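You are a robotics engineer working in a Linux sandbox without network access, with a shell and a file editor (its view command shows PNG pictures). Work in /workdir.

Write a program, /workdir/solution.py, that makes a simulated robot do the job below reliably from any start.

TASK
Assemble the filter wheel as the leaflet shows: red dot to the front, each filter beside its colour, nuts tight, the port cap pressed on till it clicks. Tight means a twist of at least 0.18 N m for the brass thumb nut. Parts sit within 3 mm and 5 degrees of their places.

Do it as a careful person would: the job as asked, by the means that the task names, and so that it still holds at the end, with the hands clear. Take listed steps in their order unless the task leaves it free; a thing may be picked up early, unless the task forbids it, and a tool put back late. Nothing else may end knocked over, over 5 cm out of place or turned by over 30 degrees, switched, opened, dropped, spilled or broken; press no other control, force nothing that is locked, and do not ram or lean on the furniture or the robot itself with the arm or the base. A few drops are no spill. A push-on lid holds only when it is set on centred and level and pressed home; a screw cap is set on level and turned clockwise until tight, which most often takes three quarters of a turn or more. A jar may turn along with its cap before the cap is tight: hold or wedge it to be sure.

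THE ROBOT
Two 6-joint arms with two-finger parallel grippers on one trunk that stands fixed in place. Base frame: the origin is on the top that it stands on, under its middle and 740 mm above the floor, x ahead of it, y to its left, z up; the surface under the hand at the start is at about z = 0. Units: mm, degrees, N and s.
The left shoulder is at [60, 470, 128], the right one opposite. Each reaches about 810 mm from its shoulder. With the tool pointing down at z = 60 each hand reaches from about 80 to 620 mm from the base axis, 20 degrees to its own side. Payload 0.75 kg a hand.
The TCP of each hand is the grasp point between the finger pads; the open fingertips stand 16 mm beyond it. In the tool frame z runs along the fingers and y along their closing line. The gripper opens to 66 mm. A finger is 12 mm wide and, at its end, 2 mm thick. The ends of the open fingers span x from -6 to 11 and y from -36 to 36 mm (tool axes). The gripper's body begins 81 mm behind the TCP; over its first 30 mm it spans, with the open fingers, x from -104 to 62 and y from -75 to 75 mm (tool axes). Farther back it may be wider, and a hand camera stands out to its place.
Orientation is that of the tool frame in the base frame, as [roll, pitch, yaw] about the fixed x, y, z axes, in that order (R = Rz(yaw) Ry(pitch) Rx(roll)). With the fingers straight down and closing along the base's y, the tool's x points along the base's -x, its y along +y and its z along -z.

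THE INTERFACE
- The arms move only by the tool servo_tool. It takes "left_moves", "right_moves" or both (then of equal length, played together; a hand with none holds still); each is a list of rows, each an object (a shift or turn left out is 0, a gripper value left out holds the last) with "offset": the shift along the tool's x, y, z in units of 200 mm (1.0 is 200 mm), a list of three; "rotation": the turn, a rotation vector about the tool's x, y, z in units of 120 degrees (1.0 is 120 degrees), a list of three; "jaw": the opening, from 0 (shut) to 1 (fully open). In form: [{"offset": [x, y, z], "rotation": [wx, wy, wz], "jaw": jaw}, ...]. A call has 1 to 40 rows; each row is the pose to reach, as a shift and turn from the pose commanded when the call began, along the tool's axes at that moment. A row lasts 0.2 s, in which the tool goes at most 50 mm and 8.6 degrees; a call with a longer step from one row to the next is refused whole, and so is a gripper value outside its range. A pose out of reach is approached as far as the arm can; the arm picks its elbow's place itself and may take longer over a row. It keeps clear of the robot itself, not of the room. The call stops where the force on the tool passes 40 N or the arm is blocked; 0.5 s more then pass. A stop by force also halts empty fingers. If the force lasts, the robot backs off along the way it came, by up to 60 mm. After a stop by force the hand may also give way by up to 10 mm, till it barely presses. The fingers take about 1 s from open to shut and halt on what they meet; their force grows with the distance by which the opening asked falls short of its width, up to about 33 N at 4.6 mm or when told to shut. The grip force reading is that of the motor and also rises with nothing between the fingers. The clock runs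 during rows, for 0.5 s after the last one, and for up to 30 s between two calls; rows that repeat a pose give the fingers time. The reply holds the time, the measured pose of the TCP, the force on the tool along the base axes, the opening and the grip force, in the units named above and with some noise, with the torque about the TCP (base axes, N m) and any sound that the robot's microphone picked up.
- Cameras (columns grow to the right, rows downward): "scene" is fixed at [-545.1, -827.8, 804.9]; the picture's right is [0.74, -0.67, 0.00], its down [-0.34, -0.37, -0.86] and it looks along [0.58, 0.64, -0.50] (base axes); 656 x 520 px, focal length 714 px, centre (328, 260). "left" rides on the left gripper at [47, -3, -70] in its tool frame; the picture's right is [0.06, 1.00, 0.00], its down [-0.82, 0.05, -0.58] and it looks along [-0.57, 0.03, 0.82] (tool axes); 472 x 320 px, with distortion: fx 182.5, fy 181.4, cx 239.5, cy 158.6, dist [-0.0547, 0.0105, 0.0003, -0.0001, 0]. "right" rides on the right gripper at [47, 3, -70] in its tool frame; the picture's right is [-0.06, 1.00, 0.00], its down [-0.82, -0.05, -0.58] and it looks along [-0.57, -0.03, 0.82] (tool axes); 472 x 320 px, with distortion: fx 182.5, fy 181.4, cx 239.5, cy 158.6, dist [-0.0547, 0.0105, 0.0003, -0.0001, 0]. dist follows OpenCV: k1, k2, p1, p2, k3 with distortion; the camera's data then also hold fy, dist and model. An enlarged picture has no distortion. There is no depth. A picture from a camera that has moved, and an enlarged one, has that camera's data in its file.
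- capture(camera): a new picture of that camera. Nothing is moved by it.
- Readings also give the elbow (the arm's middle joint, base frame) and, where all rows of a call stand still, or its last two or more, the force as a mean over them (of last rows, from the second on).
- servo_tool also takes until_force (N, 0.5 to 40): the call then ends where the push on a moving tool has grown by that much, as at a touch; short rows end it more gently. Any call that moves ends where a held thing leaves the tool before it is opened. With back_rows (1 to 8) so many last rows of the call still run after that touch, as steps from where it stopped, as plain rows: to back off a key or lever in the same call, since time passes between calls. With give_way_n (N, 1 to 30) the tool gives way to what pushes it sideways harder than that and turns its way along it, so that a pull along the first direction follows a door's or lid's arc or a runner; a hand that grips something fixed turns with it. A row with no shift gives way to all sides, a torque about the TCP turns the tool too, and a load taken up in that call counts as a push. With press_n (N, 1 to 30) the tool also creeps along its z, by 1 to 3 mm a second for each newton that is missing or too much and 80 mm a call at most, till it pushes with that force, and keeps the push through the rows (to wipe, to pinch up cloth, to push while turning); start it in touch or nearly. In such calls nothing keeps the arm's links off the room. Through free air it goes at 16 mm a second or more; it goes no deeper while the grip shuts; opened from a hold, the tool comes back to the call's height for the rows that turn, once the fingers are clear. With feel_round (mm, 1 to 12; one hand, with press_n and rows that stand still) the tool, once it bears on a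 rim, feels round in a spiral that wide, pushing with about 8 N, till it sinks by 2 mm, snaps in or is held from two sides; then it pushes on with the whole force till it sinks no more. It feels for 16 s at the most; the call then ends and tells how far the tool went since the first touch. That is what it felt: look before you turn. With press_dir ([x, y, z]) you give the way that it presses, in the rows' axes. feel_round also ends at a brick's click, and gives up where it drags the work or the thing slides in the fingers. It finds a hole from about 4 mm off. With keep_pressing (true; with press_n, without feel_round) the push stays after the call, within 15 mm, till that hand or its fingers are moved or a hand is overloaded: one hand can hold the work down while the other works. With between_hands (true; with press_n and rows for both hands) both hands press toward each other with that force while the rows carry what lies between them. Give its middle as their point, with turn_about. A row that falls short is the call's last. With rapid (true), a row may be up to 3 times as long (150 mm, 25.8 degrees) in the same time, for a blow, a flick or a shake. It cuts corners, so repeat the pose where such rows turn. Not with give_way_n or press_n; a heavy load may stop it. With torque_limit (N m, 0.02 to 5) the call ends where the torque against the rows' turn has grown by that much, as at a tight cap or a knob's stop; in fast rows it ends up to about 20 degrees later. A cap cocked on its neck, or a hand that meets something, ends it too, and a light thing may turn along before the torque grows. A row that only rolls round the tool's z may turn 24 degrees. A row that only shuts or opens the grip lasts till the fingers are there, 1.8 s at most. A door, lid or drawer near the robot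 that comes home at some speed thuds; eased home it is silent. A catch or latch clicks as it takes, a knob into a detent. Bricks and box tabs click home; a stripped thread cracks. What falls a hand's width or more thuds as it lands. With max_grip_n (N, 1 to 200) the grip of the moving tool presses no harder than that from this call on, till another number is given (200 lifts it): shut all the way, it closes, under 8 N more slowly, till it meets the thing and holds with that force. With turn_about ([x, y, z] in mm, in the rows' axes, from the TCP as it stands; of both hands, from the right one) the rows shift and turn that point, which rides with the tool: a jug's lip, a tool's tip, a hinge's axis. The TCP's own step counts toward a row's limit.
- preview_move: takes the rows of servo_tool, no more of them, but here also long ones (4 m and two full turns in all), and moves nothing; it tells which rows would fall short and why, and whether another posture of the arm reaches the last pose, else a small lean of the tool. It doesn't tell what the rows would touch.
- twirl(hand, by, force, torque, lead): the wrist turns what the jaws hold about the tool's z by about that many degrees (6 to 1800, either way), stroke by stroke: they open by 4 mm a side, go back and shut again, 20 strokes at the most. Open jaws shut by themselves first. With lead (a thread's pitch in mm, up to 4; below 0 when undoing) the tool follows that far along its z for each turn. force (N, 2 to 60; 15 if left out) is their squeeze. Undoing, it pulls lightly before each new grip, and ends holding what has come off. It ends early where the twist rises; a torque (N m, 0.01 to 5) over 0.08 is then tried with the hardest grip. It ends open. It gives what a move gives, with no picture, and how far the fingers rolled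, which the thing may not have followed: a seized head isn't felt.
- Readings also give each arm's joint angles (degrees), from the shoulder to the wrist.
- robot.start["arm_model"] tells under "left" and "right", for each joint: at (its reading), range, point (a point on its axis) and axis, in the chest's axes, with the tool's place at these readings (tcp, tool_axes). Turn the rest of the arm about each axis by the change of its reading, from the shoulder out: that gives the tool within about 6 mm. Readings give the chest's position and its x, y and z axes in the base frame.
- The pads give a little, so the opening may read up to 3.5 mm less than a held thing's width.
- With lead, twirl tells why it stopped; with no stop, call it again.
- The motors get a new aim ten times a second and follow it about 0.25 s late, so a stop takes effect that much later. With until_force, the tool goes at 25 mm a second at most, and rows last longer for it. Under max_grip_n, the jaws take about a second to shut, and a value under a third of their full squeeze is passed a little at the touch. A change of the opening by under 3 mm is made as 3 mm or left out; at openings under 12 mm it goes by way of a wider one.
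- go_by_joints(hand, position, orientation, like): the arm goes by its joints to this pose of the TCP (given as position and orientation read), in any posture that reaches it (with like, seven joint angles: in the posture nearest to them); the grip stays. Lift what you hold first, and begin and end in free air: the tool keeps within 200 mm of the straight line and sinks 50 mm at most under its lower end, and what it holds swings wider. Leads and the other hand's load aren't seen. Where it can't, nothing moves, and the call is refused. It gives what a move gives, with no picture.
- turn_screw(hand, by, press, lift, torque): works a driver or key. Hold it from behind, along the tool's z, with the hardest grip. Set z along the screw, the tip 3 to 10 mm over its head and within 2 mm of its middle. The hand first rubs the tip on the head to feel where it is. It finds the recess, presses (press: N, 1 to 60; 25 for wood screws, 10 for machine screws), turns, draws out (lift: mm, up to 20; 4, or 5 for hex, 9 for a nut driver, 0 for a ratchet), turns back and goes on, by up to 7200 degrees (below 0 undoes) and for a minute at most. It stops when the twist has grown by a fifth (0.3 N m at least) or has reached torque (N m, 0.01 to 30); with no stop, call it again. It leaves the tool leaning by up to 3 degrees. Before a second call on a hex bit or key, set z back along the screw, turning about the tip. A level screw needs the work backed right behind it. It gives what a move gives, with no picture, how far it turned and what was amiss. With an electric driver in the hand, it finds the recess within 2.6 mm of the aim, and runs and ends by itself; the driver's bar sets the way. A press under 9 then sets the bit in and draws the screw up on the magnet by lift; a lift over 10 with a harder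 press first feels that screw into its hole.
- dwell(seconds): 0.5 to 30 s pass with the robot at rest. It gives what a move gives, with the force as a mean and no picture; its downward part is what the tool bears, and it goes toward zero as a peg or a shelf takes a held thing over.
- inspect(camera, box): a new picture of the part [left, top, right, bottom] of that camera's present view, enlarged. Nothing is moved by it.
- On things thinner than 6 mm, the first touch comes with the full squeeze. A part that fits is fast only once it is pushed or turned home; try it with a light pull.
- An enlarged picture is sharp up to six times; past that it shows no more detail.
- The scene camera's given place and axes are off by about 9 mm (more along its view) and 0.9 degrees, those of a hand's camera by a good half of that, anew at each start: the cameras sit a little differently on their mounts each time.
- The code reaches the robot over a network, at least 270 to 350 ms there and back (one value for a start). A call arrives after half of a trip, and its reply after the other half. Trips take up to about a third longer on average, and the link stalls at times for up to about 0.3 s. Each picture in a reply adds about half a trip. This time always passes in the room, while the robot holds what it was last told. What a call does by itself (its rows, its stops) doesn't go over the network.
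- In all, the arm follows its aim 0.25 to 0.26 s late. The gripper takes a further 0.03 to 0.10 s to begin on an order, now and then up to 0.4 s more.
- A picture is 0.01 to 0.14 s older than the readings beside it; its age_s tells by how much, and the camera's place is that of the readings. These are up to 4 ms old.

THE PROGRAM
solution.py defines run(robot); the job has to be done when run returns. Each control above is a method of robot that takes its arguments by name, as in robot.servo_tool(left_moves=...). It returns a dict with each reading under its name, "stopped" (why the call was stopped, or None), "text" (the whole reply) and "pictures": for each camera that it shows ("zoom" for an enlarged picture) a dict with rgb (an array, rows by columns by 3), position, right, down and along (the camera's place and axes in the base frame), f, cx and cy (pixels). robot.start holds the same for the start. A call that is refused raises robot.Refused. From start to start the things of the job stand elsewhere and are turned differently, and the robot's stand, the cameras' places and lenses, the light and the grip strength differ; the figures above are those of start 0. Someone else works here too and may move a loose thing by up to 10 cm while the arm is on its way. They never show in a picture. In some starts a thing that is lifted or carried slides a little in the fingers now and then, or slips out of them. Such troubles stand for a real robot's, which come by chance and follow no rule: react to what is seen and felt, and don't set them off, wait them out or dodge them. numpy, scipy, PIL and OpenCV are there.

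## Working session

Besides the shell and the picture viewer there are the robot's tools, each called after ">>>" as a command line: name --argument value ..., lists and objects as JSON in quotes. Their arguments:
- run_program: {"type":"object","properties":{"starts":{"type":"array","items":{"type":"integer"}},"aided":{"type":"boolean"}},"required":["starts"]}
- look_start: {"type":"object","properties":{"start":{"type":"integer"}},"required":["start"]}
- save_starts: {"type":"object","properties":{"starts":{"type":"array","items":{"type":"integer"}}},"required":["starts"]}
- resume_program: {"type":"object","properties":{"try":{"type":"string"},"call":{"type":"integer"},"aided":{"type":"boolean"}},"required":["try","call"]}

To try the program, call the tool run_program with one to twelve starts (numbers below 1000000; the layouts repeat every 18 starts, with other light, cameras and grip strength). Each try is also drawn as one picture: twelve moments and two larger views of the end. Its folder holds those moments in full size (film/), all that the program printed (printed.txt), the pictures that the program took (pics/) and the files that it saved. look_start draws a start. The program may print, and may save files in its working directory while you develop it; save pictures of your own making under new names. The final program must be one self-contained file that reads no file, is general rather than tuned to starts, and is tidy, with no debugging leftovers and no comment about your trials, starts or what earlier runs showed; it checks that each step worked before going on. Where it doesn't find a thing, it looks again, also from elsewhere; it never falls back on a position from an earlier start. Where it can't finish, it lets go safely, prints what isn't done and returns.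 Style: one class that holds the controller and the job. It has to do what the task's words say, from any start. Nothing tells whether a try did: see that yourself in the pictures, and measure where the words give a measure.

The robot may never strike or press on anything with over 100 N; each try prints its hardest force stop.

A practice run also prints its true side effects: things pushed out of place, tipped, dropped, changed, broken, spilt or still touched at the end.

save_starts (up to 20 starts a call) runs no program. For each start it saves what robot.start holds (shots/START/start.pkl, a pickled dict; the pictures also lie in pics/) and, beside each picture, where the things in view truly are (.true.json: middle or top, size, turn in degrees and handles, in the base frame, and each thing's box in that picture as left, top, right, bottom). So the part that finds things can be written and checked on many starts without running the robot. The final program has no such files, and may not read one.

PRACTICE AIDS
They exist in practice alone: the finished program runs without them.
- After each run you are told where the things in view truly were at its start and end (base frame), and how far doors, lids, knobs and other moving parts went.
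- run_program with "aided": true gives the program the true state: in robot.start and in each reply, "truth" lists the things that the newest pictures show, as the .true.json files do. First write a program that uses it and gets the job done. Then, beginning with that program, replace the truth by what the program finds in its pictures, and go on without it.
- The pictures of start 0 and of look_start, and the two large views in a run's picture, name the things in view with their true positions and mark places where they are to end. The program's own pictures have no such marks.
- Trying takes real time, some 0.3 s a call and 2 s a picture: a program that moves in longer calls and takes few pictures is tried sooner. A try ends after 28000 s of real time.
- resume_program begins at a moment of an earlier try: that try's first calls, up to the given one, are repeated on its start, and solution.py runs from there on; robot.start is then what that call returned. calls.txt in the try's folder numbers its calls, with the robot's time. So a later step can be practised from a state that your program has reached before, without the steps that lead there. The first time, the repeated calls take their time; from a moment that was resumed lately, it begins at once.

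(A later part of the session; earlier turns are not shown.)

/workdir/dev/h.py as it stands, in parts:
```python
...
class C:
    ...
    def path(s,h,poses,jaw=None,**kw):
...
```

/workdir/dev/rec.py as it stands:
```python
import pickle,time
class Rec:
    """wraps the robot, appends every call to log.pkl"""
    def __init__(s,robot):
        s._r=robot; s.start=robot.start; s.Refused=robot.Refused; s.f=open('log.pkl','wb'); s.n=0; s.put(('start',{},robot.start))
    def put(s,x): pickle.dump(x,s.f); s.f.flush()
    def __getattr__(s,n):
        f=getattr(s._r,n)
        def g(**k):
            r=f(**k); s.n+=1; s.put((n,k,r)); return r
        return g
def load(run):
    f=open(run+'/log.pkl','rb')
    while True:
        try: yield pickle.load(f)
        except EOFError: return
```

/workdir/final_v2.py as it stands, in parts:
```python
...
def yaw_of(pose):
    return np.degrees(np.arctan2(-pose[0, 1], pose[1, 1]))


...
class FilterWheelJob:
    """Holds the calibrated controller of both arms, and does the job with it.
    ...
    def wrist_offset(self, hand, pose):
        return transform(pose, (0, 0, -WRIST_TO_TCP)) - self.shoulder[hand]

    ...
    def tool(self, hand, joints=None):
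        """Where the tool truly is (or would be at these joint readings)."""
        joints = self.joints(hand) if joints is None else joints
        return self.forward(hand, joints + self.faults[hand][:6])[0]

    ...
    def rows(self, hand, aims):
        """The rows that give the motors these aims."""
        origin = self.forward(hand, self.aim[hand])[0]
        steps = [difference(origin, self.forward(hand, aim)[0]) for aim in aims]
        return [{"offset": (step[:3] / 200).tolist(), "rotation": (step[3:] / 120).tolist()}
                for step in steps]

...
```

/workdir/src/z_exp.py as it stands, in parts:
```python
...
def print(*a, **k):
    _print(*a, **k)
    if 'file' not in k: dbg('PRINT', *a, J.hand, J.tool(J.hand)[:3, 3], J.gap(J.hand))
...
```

```bash
cd /workdir && cp final_v2.py solution.py; sed -n '/==== fitting the cover/,$p' runs/029_start230/dbg.txt | cut -c1-230 | head -30; echo; sed -n '/==== fitting the back nut/,/picked/p' runs/029_start223/dbg.txt | cut -c1-200; echo; sed -n '/==== fitting the left nut/,/roll 300/p' runs/029_start220/dbg.txt | cut -c1-200; ls runs/029_start230 | grep fit_ | sort -t_ -k2 -n | tail -22 | tr '\n' ' '
```

```text
[563 t993] ==== fitting the cover
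[569 t1002] examine cover left [258. 248.] [0.25, 0.9] [255.1 289.8   0.2  96.4   0.2]
[579 t1021] arrive 4 [0.15 0.4  0.85]
[582 t1026] picked left [254.5 297.3  29.2  90.  180. ] 28.80 grip 32.60
[584 t1032] held [0.79, 0.86] [-0.2   0.54  1.65] lean -0.05 -0.11 [ 7.28 -0.09 29.81]
[585 t1032] carrier base [0.74] [-0.06  0.35  0.12 -0.08] 0.98
[591 t1050] line 5 [-0.   -0.77 -6.11  0.89 -0.23 -0.04]
[594 t1054] lower True 3 [-2.24 -0.75 -8.46  0.88 -0.46 -0.06] [ 1.  -2.5 14.6] 
[599 t1060] check [0.49, 0.6, 0.51, 0.62, 0.49, 0.6] [ 2.42 -0.    2.02  2.03  3.46  0.33]
[601 t1062] carrier base [0.69, 0.68] [ 0.03 -0.12 -0.3   0.14] 1.12
[602 t1062] check [0.53, 0.55, 0.57, 0.47, 0.52, 0.56] [ 1.78 -1.33  6.27  0.08  0.07 -0.48]
[605 t1068] arrive 2 [-0.58 -0.2  -2.14]
[606 t1071] cmd {'press_n': 6} [311.82  71.54 110.25] [-2.3  3.1  6.5] 
[609 t1074] check [0.51, 0.54, 0.5, 0.55, 0.49, 0.55] [ 1.09 -0.75  2.21 -0.05  0.14  0.73]
[611 t1077] carrier base [0.77] [-0.29  0.11  0.23 -0.1 ] 1.01
[612 t1077] check [0.51, 0.62, 0.52, 0.62, 0.51, 0.62] [2.11 0.26 2.88 1.85 4.09 0.28]
[622 t1093] examine cover left [315.67  76.57] [0.27, 0.37, 0.31, 0.31] None
[629 t1111] round [315.67  76.57] [array([258., -60.]), array([334.,  28.])]
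[633 t1118] examine cover left [258. -60.] [] None
[645 t1136] examine cover left [334.  28.] [0.12, 0.23, 0.27, 0.19] None
[657 t1159] examine cover left [390. 422.] [0.25, 0.33, 0.26, 0.37] None
[687 t1226] survey
[689 t1233] previews 2 left [390.5 502.   29.   -0.  180. ]
[699 t1249] examine cover left [388. 502.] [0.41, 0.31, 0.32, 0.33] None
[711 t1272] examine cover left [254.  60.] [0.26, 0.38, 0.28, 0.2] None
[713 t1280] previews 2 right [ 585.7 -134.3   29.2   45.   166. ]
[719 t1293] examine cover right [ 586. -134.] [] None
[723 t1301] previews 4 left [320.5 132.   72.4  -0.  180. ]
[732 t1315] examine cover left [318. 132.] [0.19, 0.27, 0.32, 0.28] None
[758 t1373] survey

[726 t1400] ==== fitting the back nut
[731 t1406] examine back nut right [418.  30.] [0.87, 0.46] [418.6  28.1  -0.3  -0.    0.2]
[744 t1426] PRINT fitting the back nut: the right hand does not get down to [413.  28.  19.] right [418.5   24.53  18.12] 41.80
[754 t1440] examine back nut right [418.67  28.09] [0.96, 0.54] [418.3  27.7  -0.7  -0.    0.4]
[764 t1457] PRINT fitting the back nut: stopped in row 3 (right hand): the force on the tool passed its limit at 40 N (the readings are from after the stop); the commanded pose is now the measured one
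[774 t1470] examine back nut right [418.35  27.7 ] [0.87, 0.47] [418.7  27.9  -0.2   0.    0.5]
[786 t1489] PRINT fitting the back nut: the right hand does not get down to [413.  28.  19.] right [418.72  25.52  20.38] 42.00
[797 t1507] examine back nut right [418.7   28.01] [0.84, 0.42] [419.   27.3   0.7   0.    0.2]
[814 t1537] PRINT fitting the back nut: the right hand does not get down to [420.  22.  20.] right [426.66  17.64  22.14] 41.00
[824 t1553] examine back nut right [418.98  27.36] [0.88, 0.39] [418.8  27.3   0.6   0.    0. ]
[841 t1582] PRINT fitting the back nut: the right hand does not get down to [419.  27.  21.] right [426.38  23.54  21.82] 40.50
[851 t1597] examine back nut right [418.77  27.3 ] [0.88, 0.42] [418.8  27.4   0.5   0.    0.1]
[861 t1613] PRINT fitting the back nut: the right hand does not get down to [418.  27.  21.] right [423.84  28.33  34.85] 42.00
[868 t1627] previews 4 left [421.   26.2  20.  -30.  180. ]
[872 t1633] examine back nut left [418.85  27.41] [0.91, 0.52] [417.9  29.3   0.6  -0.    0.1]
[877 t1642] previews 5 left [420.3  28.6  20.6 -15.  180. ]
[883 t1654] arrive 3 [ 0.87 -0.01  1.2 ]
[886 t1659] picked left [420.3  28.6  20.6 -15.  180. ] 24.50 grip 32.70

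[580 t970] ==== fitting the left nut
[585 t976] examine left nut left [354. 298.] [0.97, 0.5] [353.1 298.7   0.6   0.    0. ]
[589 t983] arrive 2 [-1.14  0.03 -0.62]
[592 t988] PRINT fitting the left nut: it has slipped out of the fingers left [352.4  297.23 125.02] 0.00
[599 t998] examine left nut left [351.13 299.42] [] None
[608 t1015] round [351.13 299.42] [array([422., 174.]), array([448., 354.])]
[611 t1015] previews 3 left [424.4 173.4  20.  -15.  180. ]
[615 t1024] examine left nut left [422. 174.] [0.88, 0.45] [422.2 172.9   0.2  -0.    0. ]
[623 t1040] arrive 2 [ 0.21  0.12 -0.99]
[625 t1043] PRINT fitting the left nut: it has slipped out of the fingers left [420.16 171.22  36.91] 0.00
[635 t1055] examine left nut left [421.44 173.57] [0.93, 0.49] [424.9 176.5   0.   -0.    0. ]
[643 t1072] arrive 2 [ 0.   -0.13 -0.  ]
[646 t1076] picked left [427.4 175.8  20.  -15.  180. ] 24.90 grip 32.80
[648 t1080] held [0.87, 0.89] [ 0.44 -0.08  0.7 ] lean -0.04 -0.03 [ 3.09 -0.09 20.28]
[649 t1080] carrier base [0.93] [ 0.17 -0.09  0.39  0.05] 0.76
[651 t1084] line 1 [-0.54  0.33 -9.93 -0.06 -1.23  0.11]
[653 t1088] lower True 2 [ 0.28 -0.38 -5.74  0.08  0.17  0.15] [-0.7  1.7  3. ] 
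[658 t1093] check [0.85, 0.85, 0.86, 0.88] [-0.1   0.8   6.94  0.02  0.02 -0.  ]
[663 t1101] arrive 2 [ 0.6  -0.16 -1.31]
[666 t1113] roll 300 300 0.04 24.40 [240.32 142.2   87.3 ] 
fit_770_recognise.png fit_777_recognise.png fit_780_recognise.png fit_783_recognise.png fit_790_recognise.png fit_793_recognise.png fit_796_recognise.png fit_801_recognise.png fit_804_recognise.png fit_807_recognise.png fit_840_recognise.png fit_843_recognise.png fit_846_recognise.png fit_851_recognise.png fit_854_recognise.png fit_857_recognise.png fit_863_recognise.png fit_866_recognise.png fit_869_recognise.png fit_874_recognise.png fit_877_recognise.png fit_880_recognise.png 
```

```bash
cd /workdir && python3 - <<'E'
import cv2,numpy as np,glob
run='runs/029_start230'
fs=sorted(glob.glob(run+'/fit_*.png'),key=lambda f:int(f.split('_')[2]))
fs=[f for f in fs if 580<=int(f.split('_')[2])<=622]; print(fs)
ims=[]
for f in fs:
    im=cv2.resize(cv2.imread(f),(590,400)); cv2.putText(im,f.split('/')[-1][4:-4],(4,20),0,.6,(0,0,255),2); ims.append(im)
ims=ims[:9]
cv2.imwrite('/tmp/h.png',np.vstack([np.hstack(ims[i:i+3]) for i in range(0,9,3)]))
E
cat > /tmp/a.py <<'E'
import sys,pickle,glob,numpy as np,cv2
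sys.path[:0]=['/workdir','/workdir/dev']
import final_v2 as S
from rec import load
np.set_printoptions(precision=1,suppress=True,linewidth=220)
run='/workdir/runs/'+sys.argv[1]; st,lo,hi=map(int,sys.argv[2:5])
J=S.FilterWheelJob.__new__(S.FilterWheelJob); J.__dict__.update(pickle.load(open(run+f'/state_{st}.pkl','rb')))
for i,(n,k,r) in enumerate(load(run)):
    if lo<=i<=hi and n=='servo_tool':
        h='left' if 'left_moves' in k else 'right'
        J.reading=r; rows=k[h+'_moves']; T=J.tool(h)
        print(i,h[0],len(rows),np.array(rows[-1].get('offset',[0]*3))*200,'tool',T[:3,3],'yaw %.0f'%S.yaw_of(T),'z',T[:2,2].round(2)*57,'F',r[h+'_ft_force'],'gap',r[h+'_finger_gap'],'reach %.0f'%np.linalg.norm(J.wrist_offset(h,T)),[l[:70] for l in r['text'].split('\n') if not l.startswith(('left','right','clock','chest'))])
    if i>hi: break
E
python3 /tmp/a.py 029_start230 563 583 612; python3 /tmp/a.py 029_start223 726 732 865
```

```text
['runs/029_start230/fit_584_sight_held.png', 'runs/029_start230/fit_585_sight_carrier.png', 'runs/029_start230/fit_599_sight_seated.png', 'runs/029_start230/fit_601_sight_carrier.png', 'runs/029_start230/fit_602_sight_seated.png', 'runs/029_start230/fit_609_sight_seated.png', 'runs/029_start230/fit_611_sight_carrier.png', 'runs/029_start230/fit_612_sight_seated.png', 'runs/029_start230/fit_616_recognise.png', 'runs/029_start230/fit_619_recognise.png', 'runs/029_start230/fit_622_recognise.png']
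583 l 17 [223.4 -63.7  -5.7] tool [315.7  76.  134.3] yaw -5 z [-0.6  0.6] F [-4.4, 7.1, -3.5] gap 28.8 reach 516 []
586 l 3 [1.2 2.2 6.9] tool [316.1  75.8 123.6] yaw -7 z [-0.  0.] F [3.8, -6.4, -0.2] gap 28.8 reach 510 []
587 l 5 [ 0.7 -0.5  8.9] tool [316.1  77.4 110.3] yaw -7 z [ 0.6 -0.6] F [5.2, -8.7, -2.0] gap 28.8 reach 502 []
588 l 13 [ 0.1 -1.3  5.9] tool [315.7  78.2 109.6] yaw -7 z [ 0. -0.] F [-2.7, 4.3, -2.4] gap 28.8 reach 502 []
589 l 13 [-0.4 -0.8 -1.1] tool [317.3  75.8 111.8] yaw -7 z [ 0.6 -0.6] F [1.0, -0.7, -0.9] gap 28.8 reach 503 []
590 l 13 [ 0.4  0.2 -0.1] tool [315.1  76.3 111.8] yaw -7 z [-0.  -0.6] F [-1.2, 2.2, -3.0] gap 28.8 reach 502 []
591 l 13 [ 0.1  0.5 -0. ] tool [315.6  76.  111.8] yaw -7 z [ 0.  -0.6] F [0.8, 0.5, -1.8] gap 28.8 reach 503 []
592 l 5 [ 1.2 -0.2 13.6] tool [316.1  76.2 106.8] yaw -7 z [-0. -0.] F [1.4, 0.2, 3.2] gap 28.8 reach 503 []
593 l 3 [0.6 0.7 7. ] tool [317.2  76.1 101.3] yaw -7 z [-0.  -0.6] F [0.8, -1.0, 4.1] gap 28.8 reach 501 []
594 l 3 [ 0.7 -0.5  5. ] tool [317.9  75.7 100.2] yaw -7 z [ 0.  -0.6] F [1.0, -2.5, 14.6] gap 28.8 reach 499 []
595 l 1 [ -4.   -0.7 -13.9] tool [318.   75.7 100.2] yaw -7 z [ 0.6 -0.6] F [-1.6, 2.9, 3.2] gap 28.8 reach 499 []
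596 l 1 [0. 0. 0.] tool [317.9  75.7 100.2] yaw -7 z [ 0.6 -0.6] F [-2.1, 3.4, -0.1] gap 37.8 reach 499 []
597 l 5 [ -2.8  -0.4 -29. ] tool [317.9  76.2 120.7] yaw -7 z [ 0.6 -0.6] F [0.0, -0.3, -3.7] gap 37.8 reach 507 []
598 l 2 [  1.6   1.1 -16.4] tool [316.2  78.3 138.4] yaw -7 z [0. 0.] F [-0.1, -0.1, -3.2] gap 65.7 reach 513 []
600 l 4 [0 0 0] tool [316.   77.4 139.9] yaw -77 z [ 0. -0.] F [-0.7, 0.3, -3.0] gap 65.7 reach 514 []
603 l 2 [-4.8 -5.9  9.9] tool [310.4  71.9 138.6] yaw -77 z [ 0. -0.] F [-3.4, 5.8, -1.0] gap 19.8 reach 515 []
604 l 2 [ 4.  -1.  17.3] tool [309.9  72.2 126.7] yaw -77 z [ 0. -0.] F [0.6, -0.8, 2.8] gap 19.8 reach 510 []
605 l 4 [ 0.4  0.2 12.7] tool [311.   72.4 115.1] yaw -77 z [ 0. -0.] F [0.3, -1.3, 1.8] gap 19.8 reach 506 []
606 l 8 [0. 0. 0.] tool [311.8  71.5 110.2] yaw -77 z [ 0.6 -0.6] F [-2.3, 3.1, 6.5] gap 19.8 reach 504 []
607 l 4 [  0.8   3.  -29.6] tool [310.7  76.9 120.3] yaw -77 z [-0.6  1.1] F [0.4, -0.4, -3.8] gap 19.8 reach 509 []
608 l 2 [ -1.1   4.2 -12. ] tool [314.8  75.  131. ] yaw -77 z [-0.   0.6] F [0.7, -1.3, -3.3] gap 66.0 reach 515 []
610 l 4 [0 0 0] tool [315.1  75.  133.3] yaw -8 z [-0.6  0.6] F [2.4, -3.6, -1.7] gap 66.0 reach 515 []
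733 r 4 [-4.6 -1.3 10.8] tool [411.8  27.4  62.2] yaw -180 z [13.7  0. ] F [-6.9, -13.1, -1.5] gap 42.0 reach 597 []
734 r 4 [-9.6  1.3 35.5] tool [413.6  28.3  31.1] yaw 180 z [13.7 -0. ] F [1.0, 1.2, 2.2] gap 42.0 reach 592 []
735 r 4 [-4.9 -0.7 11.1] tool [418.7  26.2  20.1] yaw 180 z [14.2 -0. ] F [1.4, -2.1, 2.1] gap 42.0 reach 591 []
736 r 2 [  7.4  -4.4 -27.3] tool [418.2  24.8  20.6] yaw 180 z [13.7 -0.6] F [6.3, 7.6, -4.8] gap 41.5 reach 591 []
737 r 3 [-6.8  1.1 10.6] tool [418.   23.7  17.8] yaw -180 z [13.7 -0.6] F [13.4, 15.3, 1.3] gap 41.8 reach 590 []
738 r 2 [  4.5  -2.9 -16. ] tool [414.8  24.8  27. ] yaw 180 z [13.7 -0.6] F [3.2, -1.3, -3.4] gap 42.0 reach 592 []
739 r 3 [-10.7   2.8  25.5] tool [417.9  26.1  23.9] yaw -180 z [14.2  0. ] F [5.9, 5.0, 6.5] gap 42.0 reach 590 []
740 r 2 [-2.   0.8  4.7] tool [418.2  25.8  23.5] yaw -180 z [14.2  0. ] F [-1.7, -7.7, 4.6] gap 41.5 reach 590 []
741 r 2 [-1.9  0.7  4.3] tool [418.1  25.9  23.4] yaw -180 z [14.2 -0. ] F [-0.5, -6.4, 9.3] gap 41.8 reach 591 []
742 r 2 [ 12.   -5.  -35.1] tool [414.3  26.4  28.3] yaw 180 z [13.7 -0. ] F [9.3, 10.6, -0.7] gap 42.0 reach 592 []
743 r 3 [-10.7   3.4  26. ] tool [417.8  27.1  24.3] yaw -180 z [14.2  0. ] F [10.5, 11.1, 9.5] gap 41.8 reach 591 []
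744 r 2 [-2.2  0.8  5.1] tool [418.5  24.5  18.1] yaw -180 z [14.2  0. ] F [8.1, 5.8, 3.6] gap 41.8 reach 589 []
745 r 1 [ 9.1  1.2 -9. ] tool [418.5  24.5  18.1] yaw -180 z [14.2  0. ] F [7.2, 7.7, 1.8] gap 42.0 reach 589 []
746 r 1 [0. 0. 0.] tool [418.6  24.9  18.1] yaw -180 z [14.2  0. ] F [5.6, 6.9, 0.6] gap 49.8 reach 589 []
747 r 5 [ 10.6  -1.7 -28.7] tool [409.9  28.1  33. ] yaw -180 z [13.1 -0. ] F [0.4, 1.1, -3.2] gap 50.0 reach 592 []
749 r 4 [-5.  -0.  -4.2] tool [404.   31.5  55.7] yaw -180 z [13.1  0. ] F [-7.0, -11.0, -0.4] gap 50.0 reach 596 []
750 r 4 [ 19.9  19.  -81.6] tool [397.1  14.1 121.4] yaw -180 z [13.1 -0.6] F [2.8, 6.1, -2.4] gap 50.0 reach 597 []
751 r 6 [ 14.1 -13.7   3.6] tool [412.6  28.  126. ] yaw -150 z [12.   7.4] F [9.3, 15.6, 2.7] gap 66.0 reach 597 []
752 r 4 [-16.7   0.8  46. ] tool [411.5  26.1  78.4] yaw -150 z [12.   6.8] F [7.6, 13.9, 1.2] gap 66.0 reach 583 []
756 r 2 [-10.    0.2  27.9] tool [412.3  25.4  61.6] yaw -150 z [12.   6.8] F [2.7, 5.2, 1.1] gap 42.0 reach 579 []
757 r 4 [-9.6 -1.2 30.9] tool [420.1  24.1  44. ] yaw -152 z [12.5  8. ] F [4.1, 2.8, 7.8] gap 42.0 reach 573 []
758 r 7 [-9.8 -4.  18.7] tool [427.2  22.3  35.3] yaw -152 z [13.1  8.5] F [2.8, -0.9, 14.6] gap 42.0 reach 572 []
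759 r 2 [-2.7 -7.8 -6.4] tool [427.1  21.4  35.2] yaw -153 z [12.5  7.4] F [8.3, 3.4, 9.9] gap 42.0 reach 574 []
760 r 6 [-13.1  -6.1  15.3] tool [428.6  22.3  34.4] yaw -152 z [13.7  8.5] F [14.2, 9.9, 23.1] gap 41.5 reach 572 []
761 r 3 [-2.3 -8.  -8.3] tool [427.6  20.7  34. ] yaw -154 z [13.1  7.4] F [13.7, 5.9, 14.4] gap 42.2 reach 573 []
762 r 6 [-14.   -5.8  14.3] tool [427.8  21.   33.9] yaw -153 z [13.1  8. ] F [21.2, 12.0, 23.3] gap 42.0 reach 571 []
763 r 3 [-2.3 -7.8 -7.2] tool [427.7  20.   33.9] yaw -154 z [13.1  7.4] F [24.2, 13.0, 18.3] gap 42.8 reach 572 []
764 r 6 [-14.4  -6.1  14.2] tool [427.5  19.9  34.7] yaw -154 z [13.7  8. ] F [-4.5, -6.3, -0.3] gap 42.0 reach 571 ['stops so far: 1, the hardest at 40 N', 'stopped in row 3 (right hand): the force on the tool passed its limit ']
765 r 1 [0. 0. 0.] tool [427.5  19.9  34.7] yaw -154 z [13.7  8. ] F [-4.0, -5.5, -0.2] gap 42.0 reach 571 ['stops so far: 1, the hardest at 40 N']
766 r 1 [0. 0. 0.] tool [429.4  18.9  34.9] yaw -154 z [13.7  8. ] F [1.2, 2.3, 1.6] gap 50.0 reach 571 ['stops so far: 1, the hardest at 40 N']
767 r 5 [ 12.7   1.4 -28.3] tool [428.4  19.   49.4] yaw -153 z [13.1  7.4] F [1.0, 1.3, -4.3] gap 50.0 reach 576 ['stops so far: 1, the hardest at 40 N']
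769 r 4 [  5.5   0.1 -17. ] tool [427.4  18.9  65.6] yaw -153 z [12.5  6.8] F [1.6, 1.8, -3.6] gap 50.0 reach 580 ['stops so far: 1, the hardest at 40 N']
770 r 4 [ 13.5   0.8 -41.9] tool [428.3  19.5 130.6] yaw -153 z [13.1  8. ] F [-8.5, -12.3, -2.7] gap 50.0 reach 596 ['stops so far: 1, the hardest at 40 N']
771 r 6 [-24.   -3.9  -6.9] tool [404.2  14.3 128.4] yaw -180 z [14.2  0.6] F [0.7, 1.7, 1.8] gap 66.0 reach 598 ['stops so far: 1, the hardest at 40 N']
772 r 4 [-8.5 -9.  47.9] tool [409.8  21.   81.5] yaw 180 z [13.7 -0.6] F [-7.1, -11.6, -1.9] gap 66.0 reach 597 ['stops so far: 1, the hardest at 40 N']
776 r 2 [-7.5 -3.9 20.4] tool [412.3  25.2  62.8] yaw 180 z [13.7 -0. ] F [1.9, 1.8, 3.4] gap 42.0 reach 595 ['stops so far: 1, the hardest at 40 N']
777 r 4 [-7.6 -3.1 29.3] tool [413.4  28.2  30.9] yaw 180 z [13.7 -0. ] F [-2.0, -3.7, 1.0] gap 42.0 reach 593 ['stops so far: 1, the hardest at 40 N']
778 r 4 [-2.7  1.  12. ] tool [418.5  25.1  16.3] yaw 180 z [14.2  0. ] F [-1.6, -3.4, 3.3] gap 42.0 reach 589 ['stops so far: 1, the hardest at 40 N']
779 r 3 [  7.5  -5.  -29.4] tool [412.1  30.   34.2] yaw 180 z [13.7  0. ] F [-2.9, -4.7, -1.5] gap 42.0 reach 593 ['stops so far: 1, the hardest at 40 N']
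780 r 5 [-10.1   6.9  31.1] tool [418.3  24.2  16.7] yaw 180 z [13.7 -0. ] F [2.8, 0.7, 2.4] gap 42.0 reach 590 ['stops so far: 1, the hardest at 40 N']
781 r 3 [  7.1  -5.9 -29. ] tool [416.1  23.9  24.7] yaw 180 z [13.7 -0.6] F [1.6, -0.5, -3.2] gap 42.0 reach 591 ['stops so far: 1, the hardest at 40 N']
782 r 3 [-8.3  1.4 18.7] tool [417.9  25.1  23.4] yaw -180 z [13.7  0. ] F [4.6, 2.5, 4.1] gap 42.0 reach 590 ['stops so far: 1, the hardest at 40 N']
783 r 2 [-1.8  0.7  4.2] tool [418.7  24.4  20.7] yaw -180 z [14.2 -0. ] F [4.0, 2.5, 2.8] gap 42.0 reach 590 ['stops so far: 1, the hardest at 40 N']
784 r 2 [-0.7  0.3  1.7] tool [418.8  24.4  18.4] yaw -180 z [14.2 -0. ] F [6.4, 5.5, 2.8] gap 42.0 reach 589 ['stops so far: 1, the hardest at 40 N']
785 r 2 [  8.3  -4.2 -26.1] tool [413.3  27.4  30. ] yaw 180 z [13.7 -0. ] F [6.8, 7.7, 0.2] gap 42.0 reach 592 ['stops so far: 1, the hardest at 40 N']
786 r 4 [-10.2   4.2  26.9] tool [418.7  25.5  20.4] yaw -180 z [14.2  0. ] F [5.9, 4.0, 4.0] gap 42.0 reach 589 ['stops so far: 1, the hardest at 40 N']
787 r 1 [ 7.6  0.2 -8.1] tool [418.6  24.7  17.2] yaw -180 z [14.2  0. ] F [8.4, 9.3, 0.0] gap 42.0 reach 589 ['stops so far: 1, the hardest at 40 N']
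788 r 1 [0. 0. 0.] tool [418.5  24.6  17.1] yaw -180 z [14.2  0. ] F [1.6, -2.0, -2.2] gap 50.5 reach 589 ['stops so far: 1, the hardest at 40 N']
789 r 5 [  9.3  -0.6 -25.6] tool [412.1  26.8  33.2] yaw -180 z [13.7 -0.6] F [0.4, 0.2, -3.2] gap 51.0 reach 592 ['stops so far: 1, the hardest at 40 N']
791 r 4 [-3.7  0.3 -4.6] tool [406.7  28.9  47.9] yaw -180 z [13.1 -0.6] F [-3.6, -6.8, -2.8] gap 51.0 reach 595 ['stops so far: 1, the hardest at 40 N']
792 r 4 [ 20.9  18.5 -84. ] tool [399.1  13.1 121.3] yaw -180 z [13.1 -0.6] F [0.5, 0.5, -2.9] gap 51.0 reach 596 ['stops so far: 1, the hardest at 40 N']
793 r 24 [ 12.4 -12.6   3.4] tool [412.   26.2 132.2] yaw 41 z [12.5  6.8] F [-2.5, -3.5, -2.5] gap 66.0 reach 597 ['stops so far: 1, the hardest at 40 N']
794 r 3 [-1.5 -0.2  0.2] tool [414.2  26.7 130.3] yaw 30 z [12.   7.4] F [7.9, 13.3, 1.6] gap 66.0 reach 597 ['stops so far: 1, the hardest at 40 N']
795 r 4 [18.   0.9 59.4] tool [416.7  28.8  87.2] yaw 30 z [12.   7.4] F [1.0, 2.3, 3.1] gap 66.0 reach 589 ['stops so far: 1, the hardest at 40 N']
799 r 4 [ -8.1   2.1 -26.4] tool [415.8  28.  109.7] yaw 30 z [12.   7.4] F [-7.2, -12.4, -2.3] gap 66.0 reach 594 ['stops so far: 1, the hardest at 40 N']
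800 r 2 [ -7.2  -3.6 -28.9] tool [414.2  26.9 129.3] yaw 30 z [12.   7.4] F [4.7, 7.5, 1.2] gap 66.0 reach 597 ['stops so far: 1, the hardest at 40 N']
801 r 20 [ 21.2 -14.   19.1] tool [409.6   8.4 120.6] yaw -75 z [-4.  12.5] F [-6.6, -9.0, -1.9] gap 66.0 reach 596 ['stops so far: 1, the hardest at 40 N']
802 r 4 [ 2.4 11.1 38.9] tool [419.7  19.6  81.8] yaw -75 z [-3.4 13.1] F [-8.7, -11.1, -1.8] gap 66.0 reach 596 ['stops so far: 1, the hardest at 40 N']
803 r 2 [-2.4 -3.  21.4] tool [421.   22.2  64.7] yaw -75 z [-3.4 13.7] F [0.9, 1.7, 1.6] gap 42.0 reach 595 ['stops so far: 1, the hardest at 40 N']
804 r 4 [-7.  -2.4 32.2] tool [423.   21.7  34.7] yaw -75 z [-3.4 13.7] F [3.7, 2.3, 4.8] gap 41.8 reach 589 ['stops so far: 1, the hardest at 40 N']
805 r 5 [-2.9 -1.3 12.7] tool [426.9  17.7  20.8] yaw -76 z [-3.4 13.7] F [-4.4, -9.1, 3.1] gap 41.5 reach 587 ['stops so far: 1, the hardest at 40 N']
806 r 2 [ 11.1   2.1 -27. ] tool [424.9  18.6  30. ] yaw -75 z [-3.4 13.1] F [6.1, 4.4, -0.6] gap 41.8 reach 590 ['stops so far: 1, the hardest at 40 N']
807 r 4 [-6.3 -7.  27.3] tool [427.5  18.5  20.1] yaw -76 z [-2.9 13.7] F [7.9, 4.1, 5.1] gap 41.2 reach 587 ['stops so far: 1, the hardest at 40 N']
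808 r 2 [ 10.2   2.4 -27.4] tool [424.5  19.5  29.7] yaw -75 z [-3.4 13.1] F [0.9, -4.1, -2.7] gap 41.5 reach 589 ['stops so far: 1, the hardest at 40 N']
809 r 4 [-7.3 -6.5 27.1] tool [426.3  19.9  24.2] yaw -76 z [-3.4 13.7] F [6.6, 1.7, 5.0] gap 41.5 reach 588 ['stops so far: 1, the hardest at 40 N']
810 r 2 [-1.4 -0.9  4.2] tool [426.8  18.6  18.9] yaw -77 z [-3.4 13.7] F [0.3, -5.6, 3.2] gap 40.8 reach 588 ['stops so far: 1, the hardest at 40 N']
811 r 2 [  9.5   3.4 -29.7] tool [425.8  16.1  21.5] yaw -76 z [-3.4 12.5] F [10.1, 5.5, -4.7] gap 41.0 reach 588 ['stops so far: 1, the hardest at 40 N']
812 r 3 [-0.  -4.2 12. ] tool [426.6  17.6  22. ] yaw -75 z [-3.4 13.1] F [13.3, 10.5, 2.3] gap 41.2 reach 587 ['stops so far: 1, the hardest at 40 N']
813 r 2 [-0.7 -0.4  2.1] tool [426.6  17.7  22.2] yaw -75 z [-2.9 13.7] F [14.9, 9.9, 3.3] gap 41.2 reach 586 ['stops so far: 1, the hardest at 40 N']
814 r 2 [-0.7 -0.5  2.3] tool [426.7  17.6  22.1] yaw -76 z [-2.9 13.7] F [8.4, 1.5, 2.3] gap 41.0 reach 585 ['stops so far: 1, the hardest at 40 N']
815 r 1 [-3.8  4.5 -2.5] tool [427.   17.7  22.2] yaw -76 z [-2.9 13.7] F [8.2, 3.6, 2.9] gap 41.5 reach 586 ['stops so far: 1, the hardest at 40 N']
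816 r 1 [0. 0. 0.] tool [430.6  15.8  23. ] yaw -77 z [-2.3 13.7] F [4.2, -0.6, -0.9] gap 49.0 reach 586 ['stops so far: 1, the hardest at 40 N']
817 r 5 [  4.7   7.4 -30.8] tool [426.1  16.8  36.8] yaw -76 z [-2.9 13.1] F [5.3, 1.9, -4.2] gap 50.0 reach 589 ['stops so far: 1, the hardest at 40 N']
819 r 4 [  4.3  -1.7 -14.2] tool [418.5  21.6  54.7] yaw -75 z [-3.4 13.1] F [1.1, -0.4, -4.1] gap 50.2 reach 593 ['stops so far: 1, the hardest at 40 N']
820 r 4 [  1.4  -3.6 -70.6] tool [405.4  13.4 125.8] yaw -75 z [-4.  13.1] F [0.4, 1.5, -2.6] gap 50.5 reach 598 ['stops so far: 1, the hardest at 40 N']
821 r 20 [12.2  7.6 14. ] tool [410.9  28.5 122.9] yaw 31 z [12.   7.4] F [5.1, 7.2, 3.0] gap 66.0 reach 596 ['stops so far: 1, the hardest at 40 N']
822 r 4 [11.3 -2.  45.5] tool [414.2  28.2  80.6] yaw 30 z [11.4  6.8] F [2.6, 5.3, 2.4] gap 66.0 reach 587 ['stops so far: 1, the hardest at 40 N']
826 r 4 [ -6.2   3.4 -23.8] tool [413.8  29.1 105.3] yaw 30 z [12.   6.8] F [-7.5, -11.8, -2.2] gap 66.0 reach 593 ['stops so far: 1, the hardest at 40 N']
827 r 2 [ -7.7  -4.5 -34. ] tool [410.3  25.8 118.3] yaw 31 z [11.4  6.3] F [0.9, 1.7, -3.3] gap 66.0 reach 596 ['stops so far: 1, the hardest at 40 N']
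828 r 14 [13.7 -9.8 10.3] tool [408.6  13.4 132.4] yaw 105 z [-2.9 13.7] F [2.4, 3.5, 2.5] gap 66.0 reach 597 ['stops so far: 1, the hardest at 40 N']
829 r 4 [ 2.3 -6.7 46.7] tool [414.8  21.5  85.6] yaw 105 z [-3.4 13.1] F [-8.9, -11.2, -1.1] gap 66.0 reach 596 ['stops so far: 1, the hardest at 40 N']
830 r 2 [-0.6 -0.7 18.6] tool [418.   26.8  71. ] yaw 105 z [-2.9 13.7] F [-1.4, -2.4, 1.4] gap 42.0 reach 596 ['stops so far: 1, the hardest at 40 N']
831 r 4 [11.5  2.3 38. ] tool [423.   23.6  34.3] yaw 104 z [-3.4 13.1] F [0.2, 0.7, 3.1] gap 42.0 reach 592 ['stops so far: 1, the hardest at 40 N']
832 r 4 [-0.   3.1 12.7] tool [426.7  21.9  20.2] yaw 104 z [-3.4 13.7] F [4.1, 1.9, 3.9] gap 41.5 reach 590 ['stops so far: 1, the hardest at 40 N']
833 r 3 [-12.   -1.2 -27.6] tool [426.1  20.4  25.7] yaw 104 z [-3.4 13.1] F [4.5, -0.8, -3.0] gap 41.5 reach 591 ['stops so far: 1, the hardest at 40 N']
834 r 4 [-0.4  5.7 13.7] tool [426.7  22.2  24.8] yaw 105 z [-2.9 13.7] F [11.3, 7.4, 2.6] gap 41.5 reach 590 ['stops so far: 1, the hardest at 40 N']
835 r 2 [1.2 0.8 3.7] tool [426.8  22.   21.8] yaw 104 z [-2.9 13.7] F [5.0, 1.4, -1.8] gap 40.8 reach 588 ['stops so far: 1, the hardest at 40 N']
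836 r 2 [-4.2  2.1 -5.1] tool [424.   22.8  32.4] yaw 105 z [-3.4 13.1] F [-2.9, -11.3, -1.0] gap 41.5 reach 592 ['stops so far: 1, the hardest at 40 N']
837 r 4 [ 2.2  4.4 15.7] tool [426.3  23.8  26.1] yaw 104 z [-2.9 13.7] F [7.4, -0.1, 6.2] gap 41.0 reach 590 ['stops so far: 1, the hardest at 40 N']
838 r 2 [1.7 1.1 5. ] tool [427.1  22.7  20.6] yaw 103 z [-2.9 13.7] F [12.0, 5.8, 8.3] gap 40.8 reach 589 ['stops so far: 1, the hardest at 40 N']
839 r 3 [ -7.1  -1.2 -18.4] tool [424.7  21.6  29.6] yaw 104 z [-3.4 13.1] F [-3.2, -12.8, -2.0] gap 41.0 reach 592 ['stops so far: 1, the hardest at 40 N']
840 r 4 [ 1.1  4.7 14.9] tool [425.8  23.4  26.2] yaw 105 z [-3.4 13.7] F [10.2, 1.8, 8.0] gap 41.0 reach 591 ['stops so far: 1, the hardest at 40 N']
841 r 2 [1.7 1.1 5.1] tool [426.4  23.5  21.8] yaw 103 z [-2.9 14.2] F [12.3, 3.6, 8.8] gap 40.5 reach 589 ['stops so far: 1, the hardest at 40 N']
842 r 1 [ -0.7  -7.8 -12.8] tool [426.8  23.7  21.4] yaw 103 z [-2.9 14.2] F [9.5, 2.7, 2.9] gap 41.2 reach 589 ['stops so far: 1, the hardest at 40 N']
843 r 1 [0. 0. 0.] tool [430.2  23.3  21.9] yaw 102 z [-2.3 14.2] F [14.1, 7.5, 4.2] gap 47.8 reach 589 ['stops so far: 1, the hardest at 40 N']
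844 r 5 [ -6.5  -7.3 -29.8] tool [425.4  24.5  36. ] yaw 103 z [-3.4 13.7] F [3.7, -1.9, -3.5] gap 48.5 reach 592 ['stops so far: 1, the hardest at 40 N']
846 r 4 [-1.   3.8 -2.3] tool [418.5  28.7  52. ] yaw 103 z [-3.4 13.7] F [-5.1, -9.6, -1.7] gap 48.8 reach 596 ['stops so far: 1, the hardest at 40 N']
847 r 4 [ -3.7   5.7 -84.8] tool [395.9  23.8 124.8] yaw 105 z [-4.  13.7] F [10.9, 14.0, 2.3] gap 49.2 reach 597 ['stops so far: 1, the hardest at 40 N']
848 r 14 [  1.6 -13.4  13.6] tool [410.7  26.8 122.6] yaw 31 z [11.4  6.8] F [2.4, 3.1, 2.5] gap 66.0 reach 597 ['stops so far: 1, the hardest at 40 N']
849 r 4 [ 7.3 -0.2 41.6] tool [413.4  28.9  77.1] yaw 30 z [11.4  6.8] F [4.3, 7.5, 1.9] gap 66.0 reach 588 ['stops so far: 1, the hardest at 40 N']
853 r 2 [-1.6 -0.5  2.3] tool [415.3  29.2  67.5] yaw 30 z [11.4  6.8] F [7.2, 11.6, 0.4] gap 42.0 reach 585 ['stops so far: 1, the hardest at 40 N']
854 r 4 [15.3  0.  44. ] tool [421.1  27.9  38.9] yaw 29 z [12.  8.] F [5.2, 6.2, 5.4] gap 42.0 reach 578 ['stops so far: 1, the hardest at 40 N']
855 r 5 [ 6.2  3.  12.8] tool [423.6  28.7  34.6] yaw 29 z [13.1  8.5] F [-1.0, -4.1, 9.8] gap 42.2 reach 576 ['stops so far: 1, the hardest at 40 N']
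856 r 2 [-1.2  1.1 -6.6] tool [422.8  27.4  34.8] yaw 28 z [12.5  7.4] F [-1.4, -3.5, 3.9] gap 42.5 reach 578 ['stops so far: 1, the hardest at 40 N']
857 r 4 [ 8.1 -0.3 15.3] tool [424.   29.   35.2] yaw 30 z [13.1  8.5] F [6.0, 5.9, 17.7] gap 41.8 reach 577 ['stops so far: 1, the hardest at 40 N']
858 r 2 [-1.7  1.2 -7.9] tool [423.5  28.   35. ] yaw 29 z [12.5  7.4] F [3.1, 0.3, 9.4] gap 42.5 reach 578 ['stops so far: 1, the hardest at 40 N']
859 r 5 [ 8.4 -0.3 15.2] tool [423.8  28.7  35. ] yaw 30 z [12.5  8. ] F [8.9, 9.5, 23.0] gap 42.0 reach 577 ['stops so far: 1, the hardest at 40 N']
860 r 2 [-2.3  0.7 -8.2] tool [423.5  27.5  34.7] yaw 29 z [12.5  7.4] F [4.3, 3.0, 14.0] gap 42.8 reach 578 ['stops so far: 1, the hardest at 40 N']
861 r 4 [ 8.6  0.5 15.2] tool [423.8  28.3  34.8] yaw 29 z [13.1  8. ] F [3.8, 0.4, 27.4] gap 42.0 reach 576 ['stops so far: 1, the hardest at 40 N']
862 r 1 [ -9.3  -1.7 -12.3] tool [423.9  28.3  35. ] yaw 29 z [13.1  8. ] F [6.3, 6.6, 18.2] gap 42.2 reach 576 ['stops so far: 1, the hardest at 40 N']
863 r 1 [0. 0. 0.] tool [426.5  25.5  34.7] yaw 30 z [13.1  8. ] F [3.1, -1.3, 18.0] gap 50.0 reach 576 ['stops so far: 1, the hardest at 40 N']
864 r 5 [-12.1  -3.6 -28.2] tool [424.7  22.4  35.3] yaw 29 z [12.   6.3] F [5.6, 3.3, -6.3] gap 51.5 reach 580 ['stops so far: 1, the hardest at 40 N']
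865 r 4 [ -3.3  -1.5 -13.9] tool [421.7  17.4  46.4] yaw 32 z [10.8  4.6] F [-1.8, -8.6, -1.7] gap 50.0 reach 584 ['stops so far: 1, the hardest at 40 N']
```

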